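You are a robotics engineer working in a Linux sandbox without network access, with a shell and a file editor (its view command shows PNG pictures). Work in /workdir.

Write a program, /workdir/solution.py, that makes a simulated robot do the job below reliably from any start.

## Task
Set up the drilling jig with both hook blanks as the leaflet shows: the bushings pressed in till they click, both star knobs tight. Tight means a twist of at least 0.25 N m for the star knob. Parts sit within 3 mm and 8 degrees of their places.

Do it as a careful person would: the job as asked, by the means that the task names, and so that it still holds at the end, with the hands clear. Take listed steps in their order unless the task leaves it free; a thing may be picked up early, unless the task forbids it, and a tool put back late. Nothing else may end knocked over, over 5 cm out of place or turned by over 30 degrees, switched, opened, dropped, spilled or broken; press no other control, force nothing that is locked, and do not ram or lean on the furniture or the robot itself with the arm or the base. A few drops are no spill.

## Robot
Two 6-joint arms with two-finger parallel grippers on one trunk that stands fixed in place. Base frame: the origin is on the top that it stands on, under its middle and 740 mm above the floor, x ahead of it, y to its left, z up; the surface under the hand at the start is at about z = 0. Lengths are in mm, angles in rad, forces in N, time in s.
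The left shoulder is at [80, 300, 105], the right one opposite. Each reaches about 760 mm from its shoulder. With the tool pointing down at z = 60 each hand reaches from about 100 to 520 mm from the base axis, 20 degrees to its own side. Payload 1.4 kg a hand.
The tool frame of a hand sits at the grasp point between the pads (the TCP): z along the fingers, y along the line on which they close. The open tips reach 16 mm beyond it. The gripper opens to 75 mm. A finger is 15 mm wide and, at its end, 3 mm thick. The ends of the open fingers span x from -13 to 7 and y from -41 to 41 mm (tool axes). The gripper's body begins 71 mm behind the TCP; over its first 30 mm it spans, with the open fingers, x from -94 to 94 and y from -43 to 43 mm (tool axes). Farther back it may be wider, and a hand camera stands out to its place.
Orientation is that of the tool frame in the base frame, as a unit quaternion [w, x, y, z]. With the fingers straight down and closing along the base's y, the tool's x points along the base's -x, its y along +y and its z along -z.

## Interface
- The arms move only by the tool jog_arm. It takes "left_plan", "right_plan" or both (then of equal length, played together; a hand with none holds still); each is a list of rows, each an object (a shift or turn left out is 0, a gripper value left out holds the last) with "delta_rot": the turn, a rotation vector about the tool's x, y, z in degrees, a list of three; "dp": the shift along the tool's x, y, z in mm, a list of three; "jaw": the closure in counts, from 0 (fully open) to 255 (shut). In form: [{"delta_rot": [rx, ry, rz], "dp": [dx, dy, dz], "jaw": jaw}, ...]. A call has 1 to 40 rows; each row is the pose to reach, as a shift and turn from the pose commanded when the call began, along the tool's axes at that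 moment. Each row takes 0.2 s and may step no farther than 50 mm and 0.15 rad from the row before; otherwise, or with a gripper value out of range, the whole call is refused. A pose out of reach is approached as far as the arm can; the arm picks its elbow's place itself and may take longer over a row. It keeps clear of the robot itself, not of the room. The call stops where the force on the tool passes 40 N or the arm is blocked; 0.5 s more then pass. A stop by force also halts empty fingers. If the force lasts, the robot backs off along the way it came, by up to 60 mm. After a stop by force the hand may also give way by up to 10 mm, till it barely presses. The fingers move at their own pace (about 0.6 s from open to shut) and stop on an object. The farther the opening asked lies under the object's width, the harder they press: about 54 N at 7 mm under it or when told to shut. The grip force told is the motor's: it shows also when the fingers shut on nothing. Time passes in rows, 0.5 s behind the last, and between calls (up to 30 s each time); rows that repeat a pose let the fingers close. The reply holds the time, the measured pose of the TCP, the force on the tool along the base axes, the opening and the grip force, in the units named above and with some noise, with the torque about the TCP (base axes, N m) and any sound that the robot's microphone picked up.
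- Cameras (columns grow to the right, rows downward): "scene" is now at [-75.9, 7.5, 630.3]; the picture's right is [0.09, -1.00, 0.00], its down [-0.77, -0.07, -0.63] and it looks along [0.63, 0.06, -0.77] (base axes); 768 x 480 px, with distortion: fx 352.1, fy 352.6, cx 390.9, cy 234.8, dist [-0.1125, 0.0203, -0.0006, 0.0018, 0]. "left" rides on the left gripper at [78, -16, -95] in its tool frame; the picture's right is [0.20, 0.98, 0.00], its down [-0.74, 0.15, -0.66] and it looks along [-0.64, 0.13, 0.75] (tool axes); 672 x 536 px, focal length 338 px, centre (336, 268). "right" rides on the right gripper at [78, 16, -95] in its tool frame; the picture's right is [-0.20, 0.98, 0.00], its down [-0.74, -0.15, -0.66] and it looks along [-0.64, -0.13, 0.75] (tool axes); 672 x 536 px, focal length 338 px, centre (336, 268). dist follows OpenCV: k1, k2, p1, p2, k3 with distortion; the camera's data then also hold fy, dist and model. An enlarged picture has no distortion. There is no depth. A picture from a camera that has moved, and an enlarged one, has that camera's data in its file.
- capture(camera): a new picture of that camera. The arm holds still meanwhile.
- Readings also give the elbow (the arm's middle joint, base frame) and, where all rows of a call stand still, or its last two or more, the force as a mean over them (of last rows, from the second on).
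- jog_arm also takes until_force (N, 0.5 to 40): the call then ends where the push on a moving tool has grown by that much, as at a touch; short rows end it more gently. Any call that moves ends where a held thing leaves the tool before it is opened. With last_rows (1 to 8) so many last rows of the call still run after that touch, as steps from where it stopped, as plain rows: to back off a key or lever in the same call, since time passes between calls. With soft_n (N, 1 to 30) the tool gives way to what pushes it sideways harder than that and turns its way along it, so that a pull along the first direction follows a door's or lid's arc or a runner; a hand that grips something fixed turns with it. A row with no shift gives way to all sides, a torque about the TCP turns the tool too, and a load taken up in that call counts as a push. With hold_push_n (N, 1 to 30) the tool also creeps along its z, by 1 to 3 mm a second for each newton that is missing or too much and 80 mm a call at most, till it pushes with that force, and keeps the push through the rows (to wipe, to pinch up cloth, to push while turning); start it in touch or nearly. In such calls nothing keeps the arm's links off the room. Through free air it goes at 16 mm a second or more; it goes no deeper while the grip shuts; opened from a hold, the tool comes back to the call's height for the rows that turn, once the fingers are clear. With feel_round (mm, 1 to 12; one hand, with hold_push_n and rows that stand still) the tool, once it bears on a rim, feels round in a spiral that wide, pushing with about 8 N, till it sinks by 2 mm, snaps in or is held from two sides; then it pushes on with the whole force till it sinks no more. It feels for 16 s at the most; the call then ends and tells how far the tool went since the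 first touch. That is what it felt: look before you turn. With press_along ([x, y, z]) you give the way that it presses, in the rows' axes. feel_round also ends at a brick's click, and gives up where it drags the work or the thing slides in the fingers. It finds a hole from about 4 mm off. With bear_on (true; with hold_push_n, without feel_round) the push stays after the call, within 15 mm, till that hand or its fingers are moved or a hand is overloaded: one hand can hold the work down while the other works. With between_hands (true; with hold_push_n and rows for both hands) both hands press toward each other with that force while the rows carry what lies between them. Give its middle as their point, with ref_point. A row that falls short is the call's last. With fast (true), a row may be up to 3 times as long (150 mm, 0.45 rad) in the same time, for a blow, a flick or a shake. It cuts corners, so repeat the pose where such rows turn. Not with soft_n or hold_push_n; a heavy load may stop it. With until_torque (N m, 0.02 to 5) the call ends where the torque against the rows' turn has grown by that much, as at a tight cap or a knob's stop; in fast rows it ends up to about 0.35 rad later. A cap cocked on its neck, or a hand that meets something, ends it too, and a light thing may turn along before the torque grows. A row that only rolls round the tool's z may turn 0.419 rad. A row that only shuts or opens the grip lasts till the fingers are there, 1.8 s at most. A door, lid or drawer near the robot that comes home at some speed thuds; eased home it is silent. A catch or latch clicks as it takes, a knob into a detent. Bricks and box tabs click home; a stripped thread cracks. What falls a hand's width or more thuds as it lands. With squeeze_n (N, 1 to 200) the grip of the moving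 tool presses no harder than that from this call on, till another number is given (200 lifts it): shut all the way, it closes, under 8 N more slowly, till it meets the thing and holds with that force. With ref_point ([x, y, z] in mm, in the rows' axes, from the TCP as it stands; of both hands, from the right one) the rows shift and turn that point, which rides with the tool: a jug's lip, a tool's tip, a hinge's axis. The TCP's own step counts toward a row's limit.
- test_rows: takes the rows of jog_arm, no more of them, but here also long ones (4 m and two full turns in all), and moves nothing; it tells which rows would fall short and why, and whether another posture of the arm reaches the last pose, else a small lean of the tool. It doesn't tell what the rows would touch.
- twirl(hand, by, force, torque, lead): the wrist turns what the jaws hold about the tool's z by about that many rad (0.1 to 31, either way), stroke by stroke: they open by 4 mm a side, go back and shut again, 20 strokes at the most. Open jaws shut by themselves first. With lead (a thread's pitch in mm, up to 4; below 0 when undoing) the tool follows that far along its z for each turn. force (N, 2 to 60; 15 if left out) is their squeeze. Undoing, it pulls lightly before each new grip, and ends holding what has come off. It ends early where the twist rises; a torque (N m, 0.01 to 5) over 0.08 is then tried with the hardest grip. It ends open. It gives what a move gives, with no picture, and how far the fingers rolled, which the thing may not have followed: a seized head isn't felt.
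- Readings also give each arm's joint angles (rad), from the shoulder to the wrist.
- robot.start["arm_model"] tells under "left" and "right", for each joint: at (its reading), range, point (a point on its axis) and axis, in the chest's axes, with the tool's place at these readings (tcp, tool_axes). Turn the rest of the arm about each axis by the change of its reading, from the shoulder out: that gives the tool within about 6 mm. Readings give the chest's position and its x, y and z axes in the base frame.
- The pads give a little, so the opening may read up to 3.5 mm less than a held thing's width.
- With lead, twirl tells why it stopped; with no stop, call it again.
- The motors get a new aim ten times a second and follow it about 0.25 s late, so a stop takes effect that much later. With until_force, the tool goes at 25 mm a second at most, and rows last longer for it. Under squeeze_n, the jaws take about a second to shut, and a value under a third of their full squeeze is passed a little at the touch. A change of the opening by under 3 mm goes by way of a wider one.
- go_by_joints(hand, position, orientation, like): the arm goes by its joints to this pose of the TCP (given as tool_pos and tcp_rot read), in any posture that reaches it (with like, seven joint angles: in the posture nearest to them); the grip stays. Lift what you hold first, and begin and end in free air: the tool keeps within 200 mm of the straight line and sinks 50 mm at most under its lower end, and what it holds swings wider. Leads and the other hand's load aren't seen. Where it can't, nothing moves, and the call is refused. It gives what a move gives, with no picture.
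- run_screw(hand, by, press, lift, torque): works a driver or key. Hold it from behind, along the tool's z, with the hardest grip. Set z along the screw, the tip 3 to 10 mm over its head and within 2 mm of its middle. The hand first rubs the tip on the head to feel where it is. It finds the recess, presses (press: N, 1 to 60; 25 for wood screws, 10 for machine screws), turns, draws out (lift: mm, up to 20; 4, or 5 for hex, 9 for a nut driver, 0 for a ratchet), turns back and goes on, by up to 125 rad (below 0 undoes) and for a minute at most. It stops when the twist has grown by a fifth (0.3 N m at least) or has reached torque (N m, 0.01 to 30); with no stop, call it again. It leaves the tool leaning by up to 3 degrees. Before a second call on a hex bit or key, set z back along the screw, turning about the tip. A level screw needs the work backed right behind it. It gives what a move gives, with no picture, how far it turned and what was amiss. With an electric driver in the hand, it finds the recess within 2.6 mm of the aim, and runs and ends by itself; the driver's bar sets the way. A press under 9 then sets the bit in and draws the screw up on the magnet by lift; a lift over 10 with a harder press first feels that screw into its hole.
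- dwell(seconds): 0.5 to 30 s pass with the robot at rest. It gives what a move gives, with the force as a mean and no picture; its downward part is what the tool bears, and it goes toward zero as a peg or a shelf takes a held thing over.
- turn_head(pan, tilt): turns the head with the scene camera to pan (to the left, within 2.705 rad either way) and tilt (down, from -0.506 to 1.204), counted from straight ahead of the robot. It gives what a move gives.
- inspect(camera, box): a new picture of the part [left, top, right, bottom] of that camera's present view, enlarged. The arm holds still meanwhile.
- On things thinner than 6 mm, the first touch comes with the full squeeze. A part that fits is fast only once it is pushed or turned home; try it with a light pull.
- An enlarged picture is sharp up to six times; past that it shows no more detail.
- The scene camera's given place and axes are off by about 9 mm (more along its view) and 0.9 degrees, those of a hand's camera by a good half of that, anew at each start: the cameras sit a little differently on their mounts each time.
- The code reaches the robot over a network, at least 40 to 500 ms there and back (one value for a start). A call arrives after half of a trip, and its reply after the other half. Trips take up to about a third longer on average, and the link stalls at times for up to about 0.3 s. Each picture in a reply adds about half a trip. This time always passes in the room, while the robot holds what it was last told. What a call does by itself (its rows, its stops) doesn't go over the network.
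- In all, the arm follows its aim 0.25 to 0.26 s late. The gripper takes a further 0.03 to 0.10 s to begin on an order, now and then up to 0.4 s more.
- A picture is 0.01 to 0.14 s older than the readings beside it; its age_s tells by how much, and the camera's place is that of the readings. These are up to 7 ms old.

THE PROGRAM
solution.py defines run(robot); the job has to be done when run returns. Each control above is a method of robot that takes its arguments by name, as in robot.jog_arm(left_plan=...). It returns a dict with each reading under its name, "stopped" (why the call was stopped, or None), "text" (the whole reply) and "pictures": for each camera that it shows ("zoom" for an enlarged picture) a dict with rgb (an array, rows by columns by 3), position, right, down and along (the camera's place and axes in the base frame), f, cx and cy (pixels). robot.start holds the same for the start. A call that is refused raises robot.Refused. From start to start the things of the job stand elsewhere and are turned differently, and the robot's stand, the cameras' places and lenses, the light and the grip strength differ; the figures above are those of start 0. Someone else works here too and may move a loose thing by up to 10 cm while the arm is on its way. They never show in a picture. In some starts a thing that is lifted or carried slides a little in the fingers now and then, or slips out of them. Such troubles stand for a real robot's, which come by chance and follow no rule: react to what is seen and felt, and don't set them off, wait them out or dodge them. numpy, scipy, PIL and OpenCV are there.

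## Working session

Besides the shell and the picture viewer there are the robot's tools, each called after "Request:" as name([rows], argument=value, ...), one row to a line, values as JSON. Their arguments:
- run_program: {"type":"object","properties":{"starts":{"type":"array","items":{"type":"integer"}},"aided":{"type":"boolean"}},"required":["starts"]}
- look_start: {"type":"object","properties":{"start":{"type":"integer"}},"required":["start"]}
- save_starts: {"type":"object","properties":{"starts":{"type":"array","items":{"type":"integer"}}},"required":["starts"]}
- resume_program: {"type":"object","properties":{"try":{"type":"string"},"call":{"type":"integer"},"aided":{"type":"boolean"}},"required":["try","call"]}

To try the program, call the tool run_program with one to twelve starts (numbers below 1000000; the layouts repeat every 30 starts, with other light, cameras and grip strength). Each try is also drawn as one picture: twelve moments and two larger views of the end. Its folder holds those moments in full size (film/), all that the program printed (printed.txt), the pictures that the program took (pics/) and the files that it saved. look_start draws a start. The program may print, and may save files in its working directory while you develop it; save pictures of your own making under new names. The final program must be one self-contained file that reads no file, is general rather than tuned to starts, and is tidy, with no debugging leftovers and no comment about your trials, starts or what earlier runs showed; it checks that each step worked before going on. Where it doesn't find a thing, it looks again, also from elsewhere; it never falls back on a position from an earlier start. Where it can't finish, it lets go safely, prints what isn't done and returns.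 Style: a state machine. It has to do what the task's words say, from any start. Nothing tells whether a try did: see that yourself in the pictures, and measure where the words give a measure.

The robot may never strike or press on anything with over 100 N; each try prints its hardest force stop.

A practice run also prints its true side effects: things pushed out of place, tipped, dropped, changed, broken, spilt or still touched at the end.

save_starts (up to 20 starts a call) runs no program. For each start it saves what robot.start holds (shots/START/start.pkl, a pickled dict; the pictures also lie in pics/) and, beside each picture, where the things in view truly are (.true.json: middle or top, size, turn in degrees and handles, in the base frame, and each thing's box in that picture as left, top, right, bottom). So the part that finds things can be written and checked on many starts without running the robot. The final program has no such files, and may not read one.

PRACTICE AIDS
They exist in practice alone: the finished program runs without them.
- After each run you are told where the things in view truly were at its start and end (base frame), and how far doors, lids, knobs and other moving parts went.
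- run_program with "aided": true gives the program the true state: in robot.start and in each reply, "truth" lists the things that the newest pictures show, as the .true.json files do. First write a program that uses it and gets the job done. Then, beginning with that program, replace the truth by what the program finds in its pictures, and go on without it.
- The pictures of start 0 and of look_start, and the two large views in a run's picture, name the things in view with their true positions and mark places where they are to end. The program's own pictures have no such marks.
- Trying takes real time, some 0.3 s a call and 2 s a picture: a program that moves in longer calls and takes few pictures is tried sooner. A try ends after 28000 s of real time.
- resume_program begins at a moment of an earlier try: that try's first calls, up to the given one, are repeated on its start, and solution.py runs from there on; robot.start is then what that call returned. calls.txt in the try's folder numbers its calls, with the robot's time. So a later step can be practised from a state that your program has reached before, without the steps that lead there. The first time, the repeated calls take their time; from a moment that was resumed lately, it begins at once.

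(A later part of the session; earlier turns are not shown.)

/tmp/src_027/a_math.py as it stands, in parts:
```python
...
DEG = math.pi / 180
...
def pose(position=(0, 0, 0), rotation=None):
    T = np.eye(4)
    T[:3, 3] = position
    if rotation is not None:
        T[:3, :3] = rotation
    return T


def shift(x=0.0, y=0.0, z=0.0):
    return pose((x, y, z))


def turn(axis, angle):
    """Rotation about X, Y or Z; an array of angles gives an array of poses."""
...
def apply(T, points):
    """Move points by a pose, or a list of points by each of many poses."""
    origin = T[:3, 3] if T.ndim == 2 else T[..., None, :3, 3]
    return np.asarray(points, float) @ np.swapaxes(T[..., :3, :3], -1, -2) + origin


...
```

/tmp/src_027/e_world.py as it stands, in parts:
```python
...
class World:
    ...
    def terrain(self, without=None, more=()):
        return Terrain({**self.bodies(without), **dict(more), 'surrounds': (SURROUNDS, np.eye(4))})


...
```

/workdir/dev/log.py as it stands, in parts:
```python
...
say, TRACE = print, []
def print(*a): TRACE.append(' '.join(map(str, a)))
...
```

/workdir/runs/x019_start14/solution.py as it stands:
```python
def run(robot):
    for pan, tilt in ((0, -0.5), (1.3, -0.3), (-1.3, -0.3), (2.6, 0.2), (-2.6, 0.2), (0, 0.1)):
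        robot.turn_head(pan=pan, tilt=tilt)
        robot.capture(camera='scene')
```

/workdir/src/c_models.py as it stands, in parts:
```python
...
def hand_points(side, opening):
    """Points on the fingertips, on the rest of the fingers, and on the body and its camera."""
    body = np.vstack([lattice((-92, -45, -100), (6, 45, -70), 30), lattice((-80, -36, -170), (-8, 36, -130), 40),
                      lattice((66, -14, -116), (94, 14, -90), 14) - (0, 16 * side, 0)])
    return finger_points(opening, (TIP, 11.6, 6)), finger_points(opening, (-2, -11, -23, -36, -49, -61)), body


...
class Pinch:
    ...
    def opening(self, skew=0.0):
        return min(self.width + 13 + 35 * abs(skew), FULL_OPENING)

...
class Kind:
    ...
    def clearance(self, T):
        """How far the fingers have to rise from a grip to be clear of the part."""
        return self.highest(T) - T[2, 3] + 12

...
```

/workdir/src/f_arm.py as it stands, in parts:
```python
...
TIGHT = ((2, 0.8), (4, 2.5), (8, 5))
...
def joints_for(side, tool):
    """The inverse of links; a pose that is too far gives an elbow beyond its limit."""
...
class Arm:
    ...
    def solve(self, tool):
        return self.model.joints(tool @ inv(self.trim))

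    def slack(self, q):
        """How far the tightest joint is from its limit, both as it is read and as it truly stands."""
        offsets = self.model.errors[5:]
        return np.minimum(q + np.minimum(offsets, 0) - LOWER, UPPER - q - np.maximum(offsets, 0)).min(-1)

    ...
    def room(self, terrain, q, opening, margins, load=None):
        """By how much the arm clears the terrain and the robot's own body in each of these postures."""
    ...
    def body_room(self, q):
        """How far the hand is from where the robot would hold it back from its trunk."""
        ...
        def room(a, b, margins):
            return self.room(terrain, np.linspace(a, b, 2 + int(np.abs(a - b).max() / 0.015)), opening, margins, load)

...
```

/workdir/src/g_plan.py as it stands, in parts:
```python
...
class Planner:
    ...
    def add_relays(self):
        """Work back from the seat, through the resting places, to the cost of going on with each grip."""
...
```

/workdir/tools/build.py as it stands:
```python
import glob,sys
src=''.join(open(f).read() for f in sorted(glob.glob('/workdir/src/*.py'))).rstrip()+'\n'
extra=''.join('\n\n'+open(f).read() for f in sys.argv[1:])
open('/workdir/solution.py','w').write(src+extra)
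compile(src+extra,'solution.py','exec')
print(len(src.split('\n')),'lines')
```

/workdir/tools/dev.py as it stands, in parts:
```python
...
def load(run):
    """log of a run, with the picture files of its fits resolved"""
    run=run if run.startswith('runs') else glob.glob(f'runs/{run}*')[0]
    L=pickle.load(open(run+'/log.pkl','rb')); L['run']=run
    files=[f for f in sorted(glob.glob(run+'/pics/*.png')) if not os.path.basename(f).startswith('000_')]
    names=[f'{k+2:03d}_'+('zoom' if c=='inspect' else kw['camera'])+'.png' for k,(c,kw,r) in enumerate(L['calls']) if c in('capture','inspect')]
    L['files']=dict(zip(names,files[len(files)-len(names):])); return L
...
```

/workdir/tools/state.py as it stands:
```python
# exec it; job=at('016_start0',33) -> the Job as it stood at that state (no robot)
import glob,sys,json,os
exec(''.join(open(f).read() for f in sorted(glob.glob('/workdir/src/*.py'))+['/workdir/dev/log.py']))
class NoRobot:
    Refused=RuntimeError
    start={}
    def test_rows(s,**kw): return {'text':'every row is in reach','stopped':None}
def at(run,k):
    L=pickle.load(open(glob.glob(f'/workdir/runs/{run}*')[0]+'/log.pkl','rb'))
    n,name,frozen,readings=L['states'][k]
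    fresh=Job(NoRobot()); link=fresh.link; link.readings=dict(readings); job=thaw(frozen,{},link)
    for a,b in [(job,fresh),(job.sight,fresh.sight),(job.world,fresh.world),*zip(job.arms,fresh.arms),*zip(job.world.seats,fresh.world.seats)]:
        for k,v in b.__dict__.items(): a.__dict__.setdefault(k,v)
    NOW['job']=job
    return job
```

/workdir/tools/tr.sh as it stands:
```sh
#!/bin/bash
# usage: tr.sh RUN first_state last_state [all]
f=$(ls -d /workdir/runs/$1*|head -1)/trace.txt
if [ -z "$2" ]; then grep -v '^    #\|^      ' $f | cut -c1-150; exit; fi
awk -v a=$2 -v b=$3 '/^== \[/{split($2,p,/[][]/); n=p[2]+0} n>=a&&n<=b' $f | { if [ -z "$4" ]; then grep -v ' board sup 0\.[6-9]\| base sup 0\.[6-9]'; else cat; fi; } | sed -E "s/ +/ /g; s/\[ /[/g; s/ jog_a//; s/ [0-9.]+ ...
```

```bash
cd /workdir; sed -n 75,131p src/c_models.py; cat > /tmp/t14c.py <<'E'
exec(open('/workdir/tools/state.py').read().split("if __name__")[0])
for run in ('032_start44','032_start14','032_start74','032_start104'):
  L=pickle.load(open(glob.glob(f'/workdir/runs/{run}*')[0]+'/log.pkl','rb'))
  k=next((i for i,s in enumerate(L['states']) if s[1]=='EXAMINE'),None)
  if k is None: say(run,'none'); continue
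  job=at(run,k); part=job.part; arm=job.arms[1]; kind=KNOB
  say(run,k,part.pose[:3,3].round(1),part.pose[:3,2].round(2),len(arm.barred),(arm.model.errors[5:]/DEG).round(1))
  P=Planner(job.world,job.arms,part,job.seat); P.add_relays(); bar=arm.barred; arm.barred=[]; arm.mishaps=[]
  rise=kind.clearance(part.pose)
  for skew in P.SKEWS:
    tools=(part.pose@kind.twins)[:,None]@(P.tools@turn(Z,skew))
    for g,grip in enumerate(kind.grips):
      if not np.isfinite(grip.cost) or grip.pinch.width!=40: continue
      T=tools[:,g]; q=arm.solve(T); sl=arm.slack(q); br=arm.body_room(q); op=grip.pinch.opening(skew)
      for j in np.flatnonzero((sl>.05)&(-T[:,2,2]>0.6)&(br>2)):
        hi=arm.solve(shift(z=rise)@T[j]); room=min(P.terrain.room(apply(T[j],p),*m) for p,m in zip(hand_points(-1,op),TIGHT))
        if room>-2: say('  ',round(skew/DEG),round(op),(q[j]/DEG).round(0),'br',br[j].round(1),arm.body_room(hi).round(1),'room',round(room,1),arm.room(P.terrain,q[j][None],op,TIGHT).round(1),'onw',P.onward[1,g].round(1))
E
OMP_NUM_THREADS=1 python /tmp/t14c.py 2>&1 | cut -c1-170 | head -70
```

```text
                      lattice((66, -14, -116), (94, 14, -90), 14) - (0, 16 * side, 0)])
    return finger_points(opening, (TIP, 11.6, 6)), finger_points(opening, (-2, -11, -23, -36, -49, -61)), body


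# ---------------------------------------------------------------------------
# The parts: their shapes, their symmetries and the ways to grip them
# ---------------------------------------------------------------------------

LEAN_STEP = 7.5 * DEG
LEANS = np.arange(0, 360, 7.5) * DEG


@dataclass
class Pinch:
    """The fingers close along an axis of the part through a centre, from any side round that axis."""
    centre: tuple
    axis: int
    width: float
    depths: tuple       # how far the tips may reach past the centre, best first
    cost: float = 0.0   # only from a pinch that costs nothing does a part go onto the jig

    def opening(self, skew=0.0):
        return min(self.width + 13 + 35 * abs(skew), FULL_OPENING)

    def fits(self, opening):
        """Whether fingers that have shut to this opening hold the part."""
        return -5.5 < opening - self.width < 3


@dataclass
class Grip:
    tool: np.ndarray    # in the part's frame
    pinch: Pinch
    cost: float


class Kind:
    """A kind of part. Its frame lies in its middle, with z up as it sits in the jig."""

    def __init__(self, name, solids, pieces, fold, pinches, rests, spacing=1.5, spins=(np.eye(4),)):
        self.name, self.shape = name, Shape(solids, spacing)
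        self.spins = spins      # turns that its silhouette does not tell apart
        self.pieces = [np.vstack(rings) for rings in pieces]
        # A part is known by the colour of its last solid; where that does not show, by its body's.
        self.material = solids[-1][0]
        self.marks = {self.material: [np.vstack(solids[-1][1])], solids[0][0]: self.pieces}
        self.round = fold > 2
        self.twins = turn(Z, np.arange(fold) * 360 / fold * DEG)
        self.rests = rests
        self.size = np.ptp(self.shape.vertices, axis=0)
        self.radius = norm(self.shape.vertices, axis=1).max()
        self.long = self.radius > 60
        self.bulk = lattice(-self.size / 2, self.size / 2, 10)
        self.attitudes = list(self._attitudes(fold))
        hulls = [ConvexHull(piece).equations for piece in self.pieces]
        self.grips = [self._grip(pinch, flip, rank, lean, hulls) for pinch in pinches
                      for flip in (BOTH if fold == 1 or pinch.axis == Z else (1,))
032_start44 13 [-137.7 -264.9   21.4] [-0.98 -0.11 -0.14] 27 [-0.1 -0.1 -0.5  2.2 -1.5  2.2]
   0 53 [-22.   2. 139.  69.  97. -33.] br 3.3 5.0 room -0.1 [-0.7] onw 35.0
   0 53 [-19.  10. 137.  70.  99. -30.] br 6.0 6.8 room -1.1 [-1.1] onw 37.0
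   15 62 [-22.  11. 137.  69. 101. -18.] br 8.8 9.5 room -1.7 [-1.7] onw 36.2
   15 62 [-22.  11. 136.  70. 101. -17.] br 10.5 11.3 room 0.7 [0.7] onw 37.0
   30 71 [-58.  -2. 138.  70.  80. -43.] br 9.4 12.5 room -0.3 [-0.3] onw 32.1
   30 71 [-51.   1. 137.  70.  84. -38.] br 12.1 14.6 room -1.9 [-1.9] onw 32.3
   30 71 [-45.   5. 136.  70.  88. -33.] br 14.4 16.2 room -1.9 [-1.9] onw 32.8
032_start14 13 [-137.6 -264.7   21.6] [-0.98 -0.13 -0.18] 28 [-0.  -0.1 -0.4  2.  -1.4  2.3]
   0 53 [-18.   7. 138.  69.  99. -32.] br 4.9 5.7 room -0.9 [-0.9] onw 36.3
   15 62 [-21.   8. 138.  68. 101. -20.] br 7.9 8.6 room 2.4 [2.4] onw 35.5
   15 62 [-21.   8. 137.  69. 101. -19.] br 9.5 10.3 room 4.8 [4.8] onw 36.3
   30 71 [-46.   3. 136.  70.  87. -36.] br 13.7 15.6 room -1.9 [-1.9] onw 32.1
   30 71 [-40.   7. 135.  70.  90. -31.] br 15.6 16.8 room -2.0 [-2.] onw 32.9
032_start74 13 [-138.1 -265.    21. ] [-0.99 -0.1  -0.13] 29 [-0.2 -0.2 -0.6  2.2 -1.3  2.3]
   15 62 [-38.  -6. 141.  67.  90. -36.] br 2.9 5.9 room -0.3 [-1.1] onw 31.4
   15 62 [-32.  -0. 139.  68.  93. -31.] br 5.9 7.8 room -0.9 [-0.9] onw 32.2
   15 62 [-28.   7. 138.  69.  96. -27.] br 8.3 9.3 room -1.5 [-1.5] onw 33.5
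   15 62 [-38.  -6. 141.  68.  90. -36.] br 4.1 7.6 room 2.5 [0.1] onw 32.1
   15 62 [-32.  -0. 139.  68.  93. -31.] br 7.3 9.6 room 1.8 [1.8] onw 32.9
   15 62 [-28.   7. 137.  69.  96. -27.] br 9.9 11.2 room 1.0 [1.] onw 34.2
   15 62 [-24.  13. 135.  71.  98. -23.] br 11.7 12.4 room -0.1 [-0.1] onw 36.2
032_start104 13 [-137.7 -264.4   21.4] [-0.98 -0.11 -0.18] 25 [-0.2 -0.2 -0.3  2.  -1.3  2.2]
   0 53 [-24.   1. 139.  69.  96. -37.] br 3.9 5.6 room -1.2 [-1.2] onw 34.2
   15 62 [-23.  10. 137.  69.  99. -21.] br 9.4 10.0 room 0.7 [0.7] onw 35.4
   15 62 [-23.  10. 136.  69.  99. -21.] br 11.1 11.9 room 3.1 [3.1] onw 36.2
```

```bash
cd /workdir; cat > /tmp/t14d.py <<'E'
exec(open('/workdir/tools/state.py').read().split("if __name__")[0])
for run in ('032_start44','032_start74'):
  job=at(run,13); part=job.part; arm=job.arms[1]
  say(run)
  for b in arm.barred:
    q=joints_for(-1,b); say('  ',(q/DEG).round(0), round(float(np.hypot(*b[:2,3])),1), b[2,3].round(0))
E
OMP_NUM_THREADS=1 python /tmp/t14d.py 2>&1 | cut -c1-170 | head -70; python - <<'E'
import pickle,glob,numpy as np
out=pickle.load(open(glob.glob('/workdir/runs/031*')[0]+'/probe.pkl','rb'))
for r,t in out:
    if r[6]==40: print(np.round(r[[0,2,5]],1),np.round(r[7:]),['N' if 'no clear' in x else 'ok' for x in t])
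E
```

```text
032_start44
   [-11. -28. 135.  82. 104. -21.] 90.6 -5.0
   [-75.  11. 136.  70.  80.  -1.] 82.9 -78.0
   [-75.   4. 138.  68.  81.   0.] 82.6 -77.0
   [-21.  10. 137.  70. 101. -17.] 87.0 -75.0
   [-75.  19. 132.  72.  80.  -2.] 83.1 -79.0
   [-78.   2. 135.  72.  82.  -1.] 87.6 -63.0
   [-79.  -3. 141.  67.  82.  13.] 81.8 -76.0
   [-73.  14. 133.  72.  78. -14.] 85.6 -76.0
   [-78.  21. 132.  74.  82.  10.] 85.2 -76.0
   [-82. -11. 140.  70.  83.  12.] 83.6 -60.0
   [-69.  10. 135.  71.  77. -26.] 84.1 -78.0
   [-77.  13. 131.  74.  82.  -3.] 90.3 -66.0
   [-82.  10. 136.  71.  84.  24.] 84.2 -75.0
   [-70.  16. 132.  74.  77. -28.] 86.5 -76.0
   [-82.   1. 139.  69.  84.  25.] 83.4 -73.0
   [-75.   4. 134.  72.  80. -14.] 88.7 -63.0
   [-78.  13. 136.  70.  82.  12.] 82.5 -78.0
   [-72.   4. 134.  73.  79. -27.] 89.9 -64.0
   [-85.  -6. 139.  71.  85.  23.] 84.8 -61.0
   [-73.   7. 136.  70.  79. -13.] 85.1 -74.0
   [-83.  10. 133.  74.  85.  23.] 89.2 -65.0
   [-81.  -3. 138.  71.  83.  11.] 85.7 -62.0
   [-75.  11. 132.  74.  80. -15.] 90.4 -65.0
   [-80.  13. 132.  74.  83.  10.] 89.8 -66.0
   [-84.   3. 136.  73.  85.  23.] 87.3 -63.0
   [-79.   4. 139.  68.  82.  12.] 82.2 -77.0
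   [-81.   4. 135.  72.  83.  11.] 87.6 -63.0
032_start74
   [-84. -16. 133.  82.  73. -15.] 85.1 -15.0
   [-89. -23. 136.  81.  69. -22.] 85.1 -15.0
   [-76.  11. 136.  70.  80.  -0.] 82.5 -78.0
   [-76.   5. 138.  68.  80.   1.] 82.3 -77.0
   [-37. -11. 136.  76.  90. -35.] 86.3 -43.0
   [-76.  18. 133.  72.  80.  -1.] 82.7 -79.0
   [-28.   1. 134.  78.  96. -26.] 86.9 -45.0
   [-78.   8. 133.  73.  81.  -2.] 88.6 -65.0
   [-32.  -5. 135.  77.  93. -30.] 86.7 -44.0
   [-79.  -5. 141.  67.  82.  14.] 82.8 -73.0
   [-73.  14. 133.  72.  78. -14.] 85.2 -76.0
   [-79.  21. 132.  74.  82.  11.] 84.9 -77.0
   [-82. -11. 140.  70.  83.  12.] 83.4 -61.0
   [-70.  10. 135.  71.  77. -26.] 83.6 -78.0
   [-82.   8. 137.  71.  84.  25.] 83.9 -75.0
   [-73.   8. 137.  69.  78. -12.] 82.9 -78.0
   [-79.  15. 134.  72.  82.  12.] 84.4 -76.0
   [-70.  17. 132.  74.  76. -28.] 86.0 -77.0
   [-85.  -6. 139.  71.  84.  24.] 84.7 -62.0
   [-75.   4. 134.  72.  80. -13.] 88.3 -64.0
   [-82.   1. 139.  69.  84.  25.] 83.3 -74.0
   [-72.   5. 134.  73.  78. -26.] 89.4 -64.0
   [-82.  -3. 138.  71.  83.  12.] 85.5 -62.0
   [-75.  11. 132.  74.  80. -15.] 90.0 -66.0
   [-84.   8. 134.  74.  85.  23.] 88.5 -65.0
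   [-79.   3. 139.  68.  82.  13.] 81.9 -77.0
   [-81.  11. 133.  74.  83.  11.] 89.1 -66.0
   [-84.   1. 137.  72.  85.  24.] 86.6 -63.0
   [-81.   4. 135.  72.  83.  11.] 87.3 -64.0
[12.3 -0.4 15. ] [-24.  14. 135.  71.  98. -23.] ['ok', 'ok', 'ok', 'ok', 'N']
[10.6  1.4 15. ] [-28.   7. 137.  69.  96. -26.] ['ok', 'ok', 'ok', 'ok', 'N']
[ 8.2  2.2 15. ] [-32.   0. 139.  68.  93. -30.] ['ok', 'ok', 'ok', 'ok', 'N']
[ 6.7 -0.4 15. ] [-32.   0. 139.  67.  93. -30.] ['ok', 'ok', 'ok', 'N', 'N']
[ 5.  3. 15.] [-37.  -6. 140.  67.  90. -35.] ['ok', 'N', 'ok', 'ok', 'N']
[ 3.8  0.2 15. ] [-37.  -6. 141.  67.  90. -35.] ['ok', 'N', 'ok', 'ok', 'N']
[ 1.3  3.6 15. ] [-43. -12. 142.  67.  86. -40.] ['N']
[ 0.3  0.8 15. ] [-43. -12. 143.  66.  86. -40.] ['N']
[-2.7  4.2 15. ] [-50. -16. 144.  67.  82. -47.] ['N']
[-3.5  1.3 15. ] [-50. -16. 144.  66.  82. -47.] ['N']
[-4.1  0.   0. ] [-40. -14. 143.  68.  86. -53.] ['N']
[ -4.8   0.3 -15. ] [-12.  -2. 142.  67. 101. -33.] ['N']
[-6.8  5.7 15. ] [-58. -20. 145.  67.  78. -54.] ['N']
[-7.6  1.7 15. ] [-58. -20. 146.  67.  78. -54.] ['N']
[-8.3  1.1  0. ] [-47. -19. 145.  68.  82. -59.] ['N']
[ -9.4   1.5 -15. ] [-14. -11. 145.  66.  99. -36.] ['N']
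[-11.1   4.   15. ] [-67. -22. 146.  68.  73. -63.] ['N']
[-11.8   1.3  15. ] [-67. -22. 147.  68.  72. -62.] ['N']
[-12.7   2.2   0. ] [-56. -23. 146.  69.  77. -67.] ['N']
```

```bash
cd /workdir
rm -f dev/probe14.py; python tools/build.py dev/log.py; OMP_NUM_THREADS=1 timeout 400 python tools/fake.py 3 2>&1 | tail -5
```

```text
2267 lines
The jig is set up.
sim 652s real 55s pictures 110 []
```

Request:
run_program(starts=[20,21,22,23,24,25,26,27,28,29,62,63])

```text
start 20: the program ran to its end; ended at 1037 s after 497 calls; force stops 0; side effects: none; picture: runs/033_start20/film.png
truly, at the start (base frame, mm): red nest plate middle [358.0, 248.0, 23.0], turned 0.0 degrees; guide bar middle [358.0, -132.0, 24.0], turned 0.0 degrees; hook blank middle [219.0, 105.0, 18.0], turned -125.0 degrees; hook blank middle [264.0, 409.0, 17.0], turned 48.0 degrees; drill bushing middle [464.0, -70.0, 20.0], turned 142.0 degrees; star knob middle [259.0, -309.0, 13.0], turned -147.0 degrees; drill bushing middle [217.0, -189.0, 9.0], turned -81.0 degrees; star knob middle [385.0, -326.0, 19.0], turned -1.0 degrees; jig base middle [373.0, 48.0, 41.0], turned -90.0 degrees; jig build board middle [358.0, 48.0, 11.0], turned -90.0 degrees; drilling jig leaflet middle [625.0, 79.0, 133.0], turned -92.0 degrees
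truly, at the end (base frame, mm): red nest plate middle [376.0, 49.0, 33.0], turned -91.0 degrees; guide bar middle [368.0, 48.0, 53.0], turned 89.0 degrees; hook blank middle [376.0, 6.0, 38.0], turned -90.0 degrees; hook blank middle [376.0, 92.0, 38.0], turned -90.0 degrees; drill bushing middle [368.0, 5.0, 58.0], turned 161.0 degrees; star knob middle [369.0, 146.0, 70.0], turned -19.0 degrees; drill bushing middle [369.0, 91.0, 58.0], turned 83.0 degrees; star knob middle [367.0, -50.0, 70.0], turned 11.0 degrees
carry: the right arm was stopped: stopped in row 1 (right hand): the held thing left the tool; the commanded p / carry: the right arm was stopped: stopped in row 1 (right hand): the held thing left the tool; the commanded p / set_down: the star knob is not seen in the fingers / carry: the right arm was stopped: stopped in row 1 (right hand): the held thing left the tool; the commanded p / The jig is set up.

start 21: the program ran to its end; ended at 1135 s after 441 calls; force stops 0; side effects: none; picture: runs/033_start21/film.png
truly, at the start (base frame, mm): red nest plate middle [308.0, 298.0, 23.0], turned 0.0 degrees; guide bar middle [308.0, -82.0, 24.0], turned 0.0 degrees; hook blank middle [189.0, 150.0, 21.0], turned 93.0 degrees; hook blank middle [434.0, 470.0, 16.0], turned -139.0 degrees; drill bushing middle [155.0, -194.0, 9.0], turned -7.0 degrees; star knob middle [477.0, 13.0, 23.0], turned -96.0 degrees; drill bushing middle [255.0, -211.0, 20.0], turned 90.0 degrees; star knob middle [144.0, 30.0, 13.0], turned 42.0 degrees; jig base middle [323.0, 98.0, 41.0], turned -90.0 degrees; jig build board middle [308.0, 98.0, 11.0], turned -90.0 degrees; drilling jig leaflet middle [578.0, 98.0, 133.0], turned -90.0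 degrees
truly, at the end (base frame, mm): red nest plate middle [325.0, 99.0, 33.0], turned -90.0 degrees; guide bar middle [317.0, 98.0, 53.0], turned -90.0 degrees; hook blank middle [325.0, 57.0, 39.0], turned -90.0 degrees; hook blank middle [325.0, 143.0, 38.0], turned -90.0 degrees; drill bushing middle [317.0, 141.0, 58.0], turned -69.0 degrees; star knob middle [477.0, 13.0, 23.0], turned -96.0 degrees; drill bushing middle [317.0, 55.0, 58.0], turned 150.0 degrees; star knob middle [317.0, 196.0, 71.0], turned -57.0 degrees
No star knob is to be seen. / examine: the left arm was stopped: it fell short / examine: the left arm was stopped: it fell short / examine: the left arm was stopped: it fell short / examine: the left arm was stopped: it fell short / examine: the left arm was stopped: it fell short / examine: the left arm was stopped: it fell short / examine: the left arm was stopped: it fell short / examine: the left arm was stopped: it fell short / examine: the left arm was stopped: it fell short / examine: no hand can get over the star knob / examine: no hand can get over the star knob / examine: no hand can get over the star knob / Not done: the left knob is not tight; the right knob is not in place.

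start 22: the program ran to its end; ended at 936 s after 455 calls; force stops 0; side effects: none; picture: runs/033_start22/film.png
truly, at the start (base frame, mm): red nest plate middle [358.0, 248.0, 23.0], turned 0.0 degrees; guide bar middle [358.0, -132.0, 24.0], turned 0.0 degrees; hook blank middle [325.0, 336.0, 21.0], turned 102.0 degrees; hook blank middle [459.0, 327.0, 21.0], turned -21.0 degrees; drill bushing middle [194.0, -85.0, 9.0], turned 138.0 degrees; star knob middle [286.0, -335.0, 13.0], turned 51.0 degrees; drill bushing middle [360.0, -314.0, 8.0], turned 13.0 degrees; star knob middle [286.0, -211.0, 24.0], turned -164.0 degrees; jig base middle [373.0, 48.0, 41.0], turned -90.0 degrees; jig build board middle [358.0, 48.0, 11.0], turned -90.0 degrees; drilling jig leaflet middle [632.0, 63.0, 133.0], turned -89.0 degrees
truly, at the end (base frame, mm): red nest plate middle [376.0, 49.0, 33.0], turned -91.0 degrees; guide bar middle [369.0, 49.0, 53.0], turned 89.0 degrees; hook blank middle [377.0, 93.0, 38.0], turned -91.0 degrees; hook blank middle [375.0, 6.0, 38.0], turned -92.0 degrees; drill bushing middle [369.0, 92.0, 58.0], turned 118.0 degrees; star knob middle [367.0, -49.0, 70.0], turned 67.0 degrees; drill bushing middle [368.0, 6.0, 58.0], turned -133.0 degrees; star knob middle [370.0, 147.0, 70.0], turned -127.0 degrees
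carry: the left arm was stopped: stopped in row 17 (left hand): the held thing left the tool; the commanded po / The left knob is not in its place yet. / The jig is set up.

start 23: the program ran to its end; ended at 981 s after 430 calls; force stops 0; side effects: none; picture: runs/033_start23/film.png
truly, at the start (base frame, mm): red nest plate middle [358.0, 248.0, 23.0], turned 0.0 degrees; guide bar middle [358.0, -132.0, 24.0], turned 0.0 degrees; hook blank middle [241.0, 330.0, 21.0], turned 122.0 degrees; hook blank middle [428.0, 366.0, 21.0], turned 92.0 degrees; drill bushing middle [295.0, -229.0, 20.0], turned -9.0 degrees; star knob middle [231.0, -278.0, 24.0], turned -136.0 degrees; drill bushing middle [473.0, -325.0, 9.0], turned -89.0 degrees; star knob middle [281.0, 47.0, 24.0], turned -91.0 degrees; jig base middle [373.0, 48.0, 41.0], turned -90.0 degrees; jig build board middle [358.0, 48.0, 11.0], turned -90.0 degrees; drilling jig leaflet middle [623.0, 109.0, 133.0], turned -92.0 degrees
truly, at the end (base frame, mm): red nest plate middle [377.0, 49.0, 33.0], turned -91.0 degrees; guide bar middle [369.0, 49.0, 53.0], turned 89.0 degrees; hook blank middle [376.0, 7.0, 38.0], turned -91.0 degrees; hook blank middle [377.0, 93.0, 38.0], turned -91.0 degrees; drill bushing middle [368.0, 6.0, 58.0], turned 23.0 degrees; star knob middle [367.0, -49.0, 70.0], turned -112.0 degrees; drill bushing middle [369.0, 92.0, 58.0], turned 119.0 degrees; star knob middle [370.0, 147.0, 70.0], turned -61.0 degrees
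The jig is set up.

start 24: the program ran to its end; ended at 857 s after 450 calls; force stops 0; side effects: none; picture: runs/033_start24/film.png
truly, at the start (base frame, mm): red nest plate middle [358.0, 248.0, 23.0], turned 0.0 degrees; guide bar middle [358.0, -132.0, 24.0], turned 0.0 degrees; hook blank middle [406.0, 434.0, 10.0], turned 160.0 degrees; hook blank middle [502.0, 386.0, 10.0], turned 117.0 degrees; drill bushing middle [215.0, 106.0, 9.0], turned -127.0 degrees; star knob middle [252.0, -8.0, 24.0], turned 18.0 degrees; drill bushing middle [281.0, 61.0, 20.0], turned 63.0 degrees; star knob middle [408.0, -325.0, 13.0], turned -3.0 degrees; jig base middle [373.0, 48.0, 41.0], turned -90.0 degrees; jig build board middle [358.0, 48.0, 11.0], turned -90.0 degrees; drilling jig leaflet middle [610.0, 46.0, 133.0], turned -92.0 degrees
truly, at the end (base frame, mm): red nest plate middle [376.0, 50.0, 33.0], turned -91.0 degrees; guide bar middle [369.0, 49.0, 53.0], turned 89.0 degrees; hook blank middle [376.0, 93.0, 38.0], turned -91.0 degrees; hook blank middle [376.0, 7.0, 38.0], turned -91.0 degrees; drill bushing middle [369.0, 92.0, 58.0], turned 97.0 degrees; star knob middle [369.0, 147.0, 70.0], turned 21.0 degrees; drill bushing middle [368.0, 6.0, 58.0], turned 16.0 degrees; star knob middle [367.0, -49.0, 70.0], turned -54.0 degrees
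The jig is set up.

start 25: the program ran to its end; ended at 1073 s after 475 calls; force stops 0; side effects: none; picture: runs/033_start25/film.png
truly, at the start (base frame, mm): red nest plate middle [258.0, 148.0, 23.0], turned 0.0 degrees; guide bar middle [258.0, -232.0, 24.0], turned 0.0 degrees; hook blank middle [408.0, 257.0, 15.0], turned 87.0 degrees; hook blank middle [289.0, 244.0, 21.0], turned -132.0 degrees; drill bushing middle [97.0, -58.0, 9.0], turned -89.0 degrees; star knob middle [405.0, -365.0, 13.0], turned 99.0 degrees; drill bushing middle [188.0, -110.0, 20.0], turned -57.0 degrees; drilling jig leaflet middle [520.0, -96.0, 133.0], turned -89.0 degrees; jig base middle [273.0, -52.0, 41.0], turned -90.0 degrees; jig build board middle [258.0, -52.0, 11.0], turned -90.0 degrees
truly, at the end (base frame, mm): red nest plate middle [276.0, -50.0, 33.0], turned -91.0 degrees; guide bar middle [269.0, -51.0, 53.0], turned 89.0 degrees; hook blank middle [277.0, -7.0, 38.0], turned -91.0 degrees; hook blank middle [275.0, -93.0, 38.0], turned -91.0 degrees; drill bushing middle [269.0, -8.0, 58.0], turned 105.0 degrees; star knob middle [269.0, 47.0, 70.0], turned 156.0 degrees; drill bushing middle [268.0, -94.0, 58.0], turned -71.0 degrees; star knob middle [267.0, -149.0, 70.0], turned -58.0 degrees
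The jig is set up.

start 26: the program ran to its end; ended at 1026 s after 437 calls; force stops 0; side effects: none; picture: runs/033_start26/film.png
truly, at the start (base frame, mm): red nest plate middle [358.0, 48.0, 23.0], turned 0.0 degrees; guide bar middle [358.0, -332.0, 24.0], turned 0.0 degrees; hook blank middle [223.0, 195.0, 19.0], turned 91.0 degrees; hook blank middle [474.0, 176.0, 21.0], turned 153.0 degrees; drill bushing middle [212.0, -395.0, 9.0], turned 110.0 degrees; star knob middle [361.0, -461.0, 24.0], turned 62.0 degrees; drill bushing middle [281.0, -275.0, 20.0], turned -8.0 degrees; star knob middle [502.0, -474.0, 13.0], turned 60.0 degrees; jig build board middle [358.0, -152.0, 11.0], turned -90.0 degrees; jig base middle [373.0, -152.0, 41.0], turned -90.0 degrees; drilling jig leaflet middle [619.0, -91.0, 133.0], turned -92.0 degrees
truly, at the end (base frame, mm): red nest plate middle [376.0, -152.0, 33.0], turned -91.0 degrees; guide bar middle [368.0, -151.0, 53.0], turned 89.0 degrees; hook blank middle [376.0, -109.0, 38.0], turned -91.0 degrees; hook blank middle [376.0, -196.0, 38.0], turned -91.0 degrees; drill bushing middle [368.0, -108.0, 58.0], turned -118.0 degrees; star knob middle [369.0, -54.0, 70.0], turned 92.0 degrees; drill bushing middle [367.0, -194.0, 58.0], turned 78.0 degrees; star knob middle [367.0, -250.0, 70.0], turned 54.0 degrees
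The jig is set up.

start 27: the program ran to its end; ended at 919 s after 474 calls; force stops 0; side effects: none; picture: runs/033_start27/film.png
truly, at the start (base frame, mm): red nest plate middle [258.0, 148.0, 23.0], turned 0.0 degrees; guide bar middle [258.0, -232.0, 24.0], turned 0.0 degrees; hook blank middle [251.0, 236.0, 21.0], turned -17.0 degrees; hook blank middle [336.0, 325.0, 15.0], turned -135.0 degrees; drill bushing middle [310.0, -441.0, 9.0], turned 13.0 degrees; star knob middle [436.0, -362.0, 13.0], turned -160.0 degrees; drill bushing middle [174.0, -12.0, 20.0], turned 31.0 degrees; drilling jig leaflet middle [509.0, -93.0, 133.0], turned -92.0 degrees; jig base middle [273.0, -52.0, 41.0], turned -90.0 degrees; jig build board middle [258.0, -52.0, 11.0], turned -90.0 degrees
truly, at the end (base frame, mm): red nest plate middle [275.0, -51.0, 33.0], turned -91.0 degrees; guide bar middle [268.0, -51.0, 53.0], turned 89.0 degrees; hook blank middle [275.0, -94.0, 38.0], turned -91.0 degrees; hook blank middle [276.0, -7.0, 38.0], turned -91.0 degrees; drill bushing middle [268.0, -8.0, 58.0], turned 178.0 degrees; star knob middle [269.0, 47.0, 70.0], turned -149.0 degrees; drill bushing middle [267.0, -94.0, 58.0], turned 3.0 degrees; star knob middle [266.0, -149.0, 70.0], turned -35.0 degrees
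The jig is set up.

start 28: the program ran to its end; ended at 1075 s after 506 calls; force stops 0; side effects: none; picture: runs/033_start28/film.png
truly, at the start (base frame, mm): red nest plate middle [358.0, 248.0, 23.0], turned 0.0 degrees; guide bar middle [358.0, -132.0, 24.0], turned 0.0 degrees; hook blank middle [243.0, 331.0, 21.0], turned -161.0 degrees; hook blank middle [376.0, 367.0, 21.0], turned -164.0 degrees; drill bushing middle [379.0, -223.0, 20.0], turned 178.0 degrees; star knob middle [187.0, 24.0, 19.0], turned 93.0 degrees; drill bushing middle [248.0, -47.0, 20.0], turned 26.0 degrees; star knob middle [195.0, -208.0, 13.0], turned -174.0 degrees; jig base middle [373.0, 48.0, 41.0], turned -90.0 degrees; jig build board middle [358.0, 48.0, 11.0], turned -90.0 degrees; drilling jig leaflet middle [608.0, 0.0, 133.0], turned -88.0 degrees
truly, at the end (base frame, mm): red nest plate middle [376.0, 49.0, 33.0], turned -91.0 degrees; guide bar middle [369.0, 49.0, 53.0], turned 89.0 degrees; hook blank middle [375.0, 7.0, 38.0], turned -91.0 degrees; hook blank middle [376.0, 93.0, 38.0], turned -91.0 degrees; drill bushing middle [369.0, 92.0, 58.0], turned 23.0 degrees; star knob middle [370.0, 147.0, 70.0], turned 95.0 degrees; drill bushing middle [368.0, 6.0, 58.0], turned 41.0 degrees; star knob middle [367.0, -49.0, 70.0], turned -164.0 degrees
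The jig is set up.

start 29: the program ran to its end; ended at 865 s after 420 calls; force stops 0; side effects: none; picture: runs/033_start29/film.png
truly, at the start (base frame, mm): red nest plate middle [358.0, 248.0, 23.0], turned 0.0 degrees; guide bar middle [358.0, -132.0, 24.0], turned 0.0 degrees; hook blank middle [469.0, 164.0, 21.0], turned 96.0 degrees; hook blank middle [415.0, 327.0, 21.0], turned -13.0 degrees; drill bushing middle [261.0, -58.0, 20.0], turned -87.0 degrees; star knob middle [190.0, -176.0, 13.0], turned -16.0 degrees; drill bushing middle [235.0, -287.0, 20.0], turned -52.0 degrees; star knob middle [256.0, -204.0, 24.0], turned 75.0 degrees; jig base middle [373.0, 48.0, 41.0], turned -90.0 degrees; jig build board middle [358.0, 48.0, 11.0], turned -90.0 degrees; drilling jig leaflet middle [625.0, 115.0, 133.0], turned -88.0 degrees
truly, at the end (base frame, mm): red nest plate middle [376.0, 49.0, 33.0], turned -90.0 degrees; guide bar middle [368.0, 49.0, 53.0], turned 89.0 degrees; hook blank middle [375.0, 7.0, 38.0], turned -90.0 degrees; hook blank middle [376.0, 93.0, 38.0], turned -90.0 degrees; drill bushing middle [369.0, 92.0, 58.0], turned -63.0 degrees; star knob middle [369.0, 147.0, 70.0], turned -23.0 degrees; drill bushing middle [368.0, 6.0, 58.0], turned 37.0 degrees; star knob middle [367.0, -49.0, 70.0], turned 55.0 degrees
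The jig is set up.

start 62: the program ran to its end; ended at 411 s after 169 calls; force stops 0; side effects: none; picture: runs/033_start62/film.png
truly, at the start (base frame, mm): red nest plate middle [258.0, 98.0, 23.0], turned 0.0 degrees; guide bar middle [258.0, -282.0, 24.0], turned 0.0 degrees; hook blank middle [217.0, 269.0, 10.0], turned -8.0 degrees; hook blank middle [380.0, -13.0, 21.0], turned -125.0 degrees; drill bushing middle [367.0, -133.0, 20.0], turned 62.0 degrees; star knob middle [215.0, -476.0, 19.0], turned 3.0 degrees; drill bushing middle [164.0, -232.0, 20.0], turned 177.0 degrees; star knob middle [322.0, -465.0, 13.0], turned 59.0 degrees; drilling jig leaflet middle [528.0, -102.0, 133.0], turned -90.0 degrees; jig base middle [273.0, -102.0, 41.0], turned -90.0 degrees; jig build board middle [258.0, -102.0, 11.0], turned -90.0 degrees
truly, at the end (base frame, mm): red nest plate middle [275.0, -102.0, 33.0], turned -90.0 degrees; guide bar middle [349.0, -186.0, 26.0], turned 73.0 degrees; hook blank middle [275.0, -59.0, 39.0], turned -90.0 degrees; hook blank middle [275.0, -145.0, 39.0], turned -90.0 degrees; drill bushing middle [398.0, -240.0, 9.0], turned 40.0 degrees; star knob middle [215.0, -476.0, 19.0], turned 3.0 degrees; drill bushing middle [164.0, -232.0, 20.0], turned 177.0 degrees; star knob middle [322.0, -465.0, 13.0], turned 59.0 degrees
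carry: the right arm was stopped: stopped in row 14 (right hand): the held thing left the tool; the commanded  / Not done: the guide bar is not in place; the left bushing is not in place; the right bushing is not in place;

start 63: the program ran to its end; ended at 1027 s after 496 calls; force stops 0; side effects: none; picture: runs/033_start63/film.png
truly, at the start (base frame, mm): red nest plate middle [308.0, 198.0, 23.0], turned 0.0 degrees; guide bar middle [308.0, -182.0, 24.0], turned 0.0 degrees; hook blank middle [156.0, 192.0, 15.0], turned -87.0 degrees; hook blank middle [337.0, 305.0, 21.0], turned -77.0 degrees; drill bushing middle [143.0, -244.0, 9.0], turned -121.0 degrees; star knob middle [247.0, -253.0, 24.0], turned 150.0 degrees; drill bushing middle [424.0, 46.0, 20.0], turned -10.0 degrees; star knob middle [328.0, -335.0, 24.0], turned -132.0 degrees; drilling jig leaflet middle [572.0, -119.0, 133.0], turned -89.0 degrees; jig base middle [323.0, -2.0, 41.0], turned -90.0 degrees; jig build board middle [308.0, -2.0, 11.0], turned -90.0 degrees
truly, at the end (base frame, mm): red nest plate middle [327.0, -2.0, 33.0], turned -91.0 degrees; guide bar middle [318.0, -1.0, 53.0], turned 89.0 degrees; hook blank middle [326.0, -45.0, 38.0], turned -91.0 degrees; hook blank middle [327.0, 41.0, 38.0], turned -90.0 degrees; drill bushing middle [319.0, 42.0, 58.0], turned 60.0 degrees; star knob middle [319.0, 97.0, 70.0], turned -161.0 degrees; drill bushing middle [318.0, -44.0, 58.0], turned -41.0 degrees; star knob middle [317.0, -99.0, 70.0], turned -18.0 degrees
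The jig is set up.
```

```bash
cd /workdir
cp -r src /tmp/src_033; bash tools/tr.sh 033_start21 | tail -n +45 | cut -c1-130 | head -90
```

```text
   misfit [0.8 2.4]
   misfit [1.9 1.7]
   misfit [0.9 3. ]
== [24] call 122 t230 CHECK right blank 
   misfit [0.6 0.2]
   misfit [0.6 0.2]
== [25] call 124 t230 CHOOSE right blank 
== [26] call 124 t230 APPROACH guide bar left lean 8 skew 0 pinch (0, 0, 0) 1 SEAT
   misfit [322.8 -29.1]
== [27] call 126 t235 GRASP guide bar left lean 8 skew 0 pinch (0, 0, 0) 1 SEAT
== [28] call 133 t242 CARRY guide bar 
== [29] call 135 t248 INSERT guide bar 
   misfit [ 1.2 13.9]
   misfit [ 1.  10.6]
   misfit [ 1.  10.6]
   misfit [1.2 2.6]
   misfit [0.9 2.5]
== [30] call 147 t271 CHECK guide bar 
   misfit [0.5 2.1]
   misfit [0.5 2.1]
== [31] call 148 t271 CHOOSE guide bar 
== [32] call 148 t271 APPROACH left bushing right lean -23 skew 0 pinch (0, 0, 4.8) 1 SEAT
   misfit [372.4 -49. ]
== [33] call 152 t282 GRASP left bushing right lean -23 skew 0 pinch (0, 0, 4.8) 1 SEAT
== [34] call 158 t289 CARRY left bushing 
== [35] call 160 t294 INSERT left bushing 
   misfit [0.2 3.9]
   misfit [1.6 2.7]
   misfit [1.5 3.7]
== [36] call 172 t314 CHECK left bushing 
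   misfit [1.7 2.8]
   misfit [1.7 2.8]
== [37] call 174 t314 CHOOSE left bushing 
== [38] call 174 t314 PRESS left bushing 
== [39] call 184 t334 CHECK left bushing 
   misfit [1.  2.4]
== [40] call 186 t334 CHOOSE left bushing 
== [41] call 186 t334 APPROACH right bushing right lean -15 skew 0 pinch (0, 0, 4.8) 1 SEAT
   misfit [272.2 -38. ]
== [42] call 191 t347 GRASP right bushing right lean -15 skew 0 pinch (0, 0, 4.8) 1 SEAT
== [43] call 197 t354 CARRY right bushing 
== [44] call 199 t359 INSERT right bushing 
   misfit [0.8 2.6]
   misfit [2.1 2.1]
   misfit [1.2 3.1]
== [45] call 210 t377 CHECK right bushing 
   misfit [0.5 2.1]
== [46] call 212 t377 CHOOSE right bushing 
== [47] call 212 t377 APPROACH left knob left lean -15 skew 0 pinch (0, 0, 5) 1 SEAT
   misfit [240.3 -58. ]
== [48] call 218 t391 GRASP left knob left lean -15 skew 0 pinch (0, 0, 5) 1 SEAT
== [49] call 226 t407 CARRY left knob 
== [50] call 228 t411 INSERT left knob 
   misfit [0.7 8.6]
   misfit [0.9 8.2]
   misfit [0.8 8.8]
== [51] call 239 t430 CHECK left knob 
   misfit [0.3 8.9]
   misfit [0.3 8.9]
== [52] call 241 t430 CHOOSE left knob 
== [53] call 241 t430 RUN_DOWN left knob 
 knob left knob 32.2 False counted 71.36 seen [ 9.95 97.58 71.81]
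== [54] call 298 t556 CHOOSE left knob 
== [55] call 298 t556 SEARCH right knob 
No star knob is to be seen.
== [56] call 339 t660 SURVEY right knob 
== [57] call 345 t665 CHOOSE right knob 
== [58] call 345 t665 SEARCH right knob 
== [59] call 351 t694 CHOOSE right knob 
== [60] call 351 t694 EXAMINE right knob 
examine: the left arm was stopped: it fell short
== [61] call 353 t720 RECOVER right knob 
== [62] call 354 t721 SURVEY right knob 
== [63] call 361 t727 CHOOSE right knob 
== [64] call 361 t727 EXAMINE right knob 
examine: the left arm was stopped: it fell short
== [65] call 362 t760 RECOVER right knob 
== [66] call 363 t761 SURVEY right knob 
== [67] call 369 t767 CHOOSE right knob 
== [68] call 369 t767 EXAMINE right knob 
examine: the left arm was stopped: it fell short
== [69] call 370 t797 RECOVER right knob 
== [70] call 371 t798 SURVEY right knob 
== [71] call 377 t803 CHOOSE right knob 
== [72] call 377 t803 EXAMINE right knob 
examine: the left arm was stopped: it fell short
== [73] call 378 t837 RECOVER right knob 
== [74] call 379 t837 SURVEY right knob 
== [75] call 385 t843 CHOOSE right knob 
== [76] call 385 t843 EXAMINE right knob 
```

```bash
cd /workdir; bash tools/tr.sh 033_start62 | cut -c1-150 | tail -45
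```

```text
== [28] call 119 t246 APPROACH guide bar left lean 30 skew -15 pinch (-45, 9.0, 0) 2 HAND
   misfit [122.1  21.1]
== [29] call 121 t250 APPROACH guide bar left lean 14 skew 0 pinch (-45, 9.0, 0) 2 HAND
   misfit [171.   -8.9]
== [30] call 123 t254 EXAMINE guide bar 
== [31] call 126 t267 CHOOSE guide bar 
== [32] call 126 t267 APPROACH guide bar right lean -0 skew 0 pinch (-45, 9.0, 0) 2 HAND
   misfit [170.7  -6.7]
== [33] call 128 t272 EXAMINE guide bar 
== [34] call 130 t276 CHOOSE guide bar 
== [35] call 130 t276 EXAMINE guide bar 
== [36] call 132 t283 CHOOSE guide bar 
== [37] call 132 t283 APPROACH guide bar right lean -1 skew 0 pinch (-45, 9.0, 0) 2 HAND
   misfit [170.7  -3.9]
== [38] call 134 t289 EXAMINE guide bar 
== [39] call 137 t298 CHOOSE guide bar 
== [40] call 137 t298 EXAMINE guide bar 
== [41] call 140 t309 CHOOSE guide bar 
== [42] call 140 t309 EXAMINE guide bar 
== [43] call 142 t314 CHOOSE guide bar 
== [44] call 142 t314 EXAMINE guide bar 
== [45] call 144 t319 CHOOSE guide bar 
== [46] call 144 t319 EXAMINE guide bar 
== [47] call 147 t331 CHOOSE guide bar 
== [48] call 147 t331 APPROACH guide bar left lean 38 skew -15 pinch (-45, 9.0, 0) 2 HAND
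   misfit [138.9  18.1]
== [49] call 149 t339 GRASP guide bar left lean 35 skew -15 pinch (45, 9.0, 0) 2 HAND
== [50] call 151 t344 APPROACH guide bar left lean 35 skew -15 pinch (45, 9.0, 0) 2 HAND
   misfit [143.8  14.6]
== [51] call 153 t345 APPROACH guide bar left lean 21 skew 0 pinch (-45, 9.0, 0) 2 HAND
   misfit [170.7  -9.4]
== [52] call 155 t350 EXAMINE guide bar 
== [53] call 158 t363 CHOOSE guide bar 
== [54] call 158 t363 EXAMINE guide bar 
== [55] call 160 t370 CHOOSE guide bar 
== [56] call 160 t370 EXAMINE guide bar 
== [57] call 162 t379 CHOOSE guide bar 
== [58] call 162 t379 EXAMINE guide bar 
== [59] call 164 t386 CHOOSE guide bar 
== [60] call 164 t386 EXAMINE guide bar 
== [61] call 168 t401 GIVE_UP guide bar 
== [62] call 168 t401 FINISH guide bar 
Not done: the guide bar is not in place; the left bushing is not in place; the right bushing is not in place; the left knob is not in place; the right
left errors [0.2  0.65 5.17] [ 0.44 -1.07  0.77  0.72  0.87 -1.44  1.7  -0.71] mount [ 78.   -15.42 -98.75]
right errors [ 5.35 -1.87 -0.36] [-0.22 -0.61  0.1   0.54 -0.02  1.18  0.23 -0.08] mount [ 79.51  12.93 -96.75]
```

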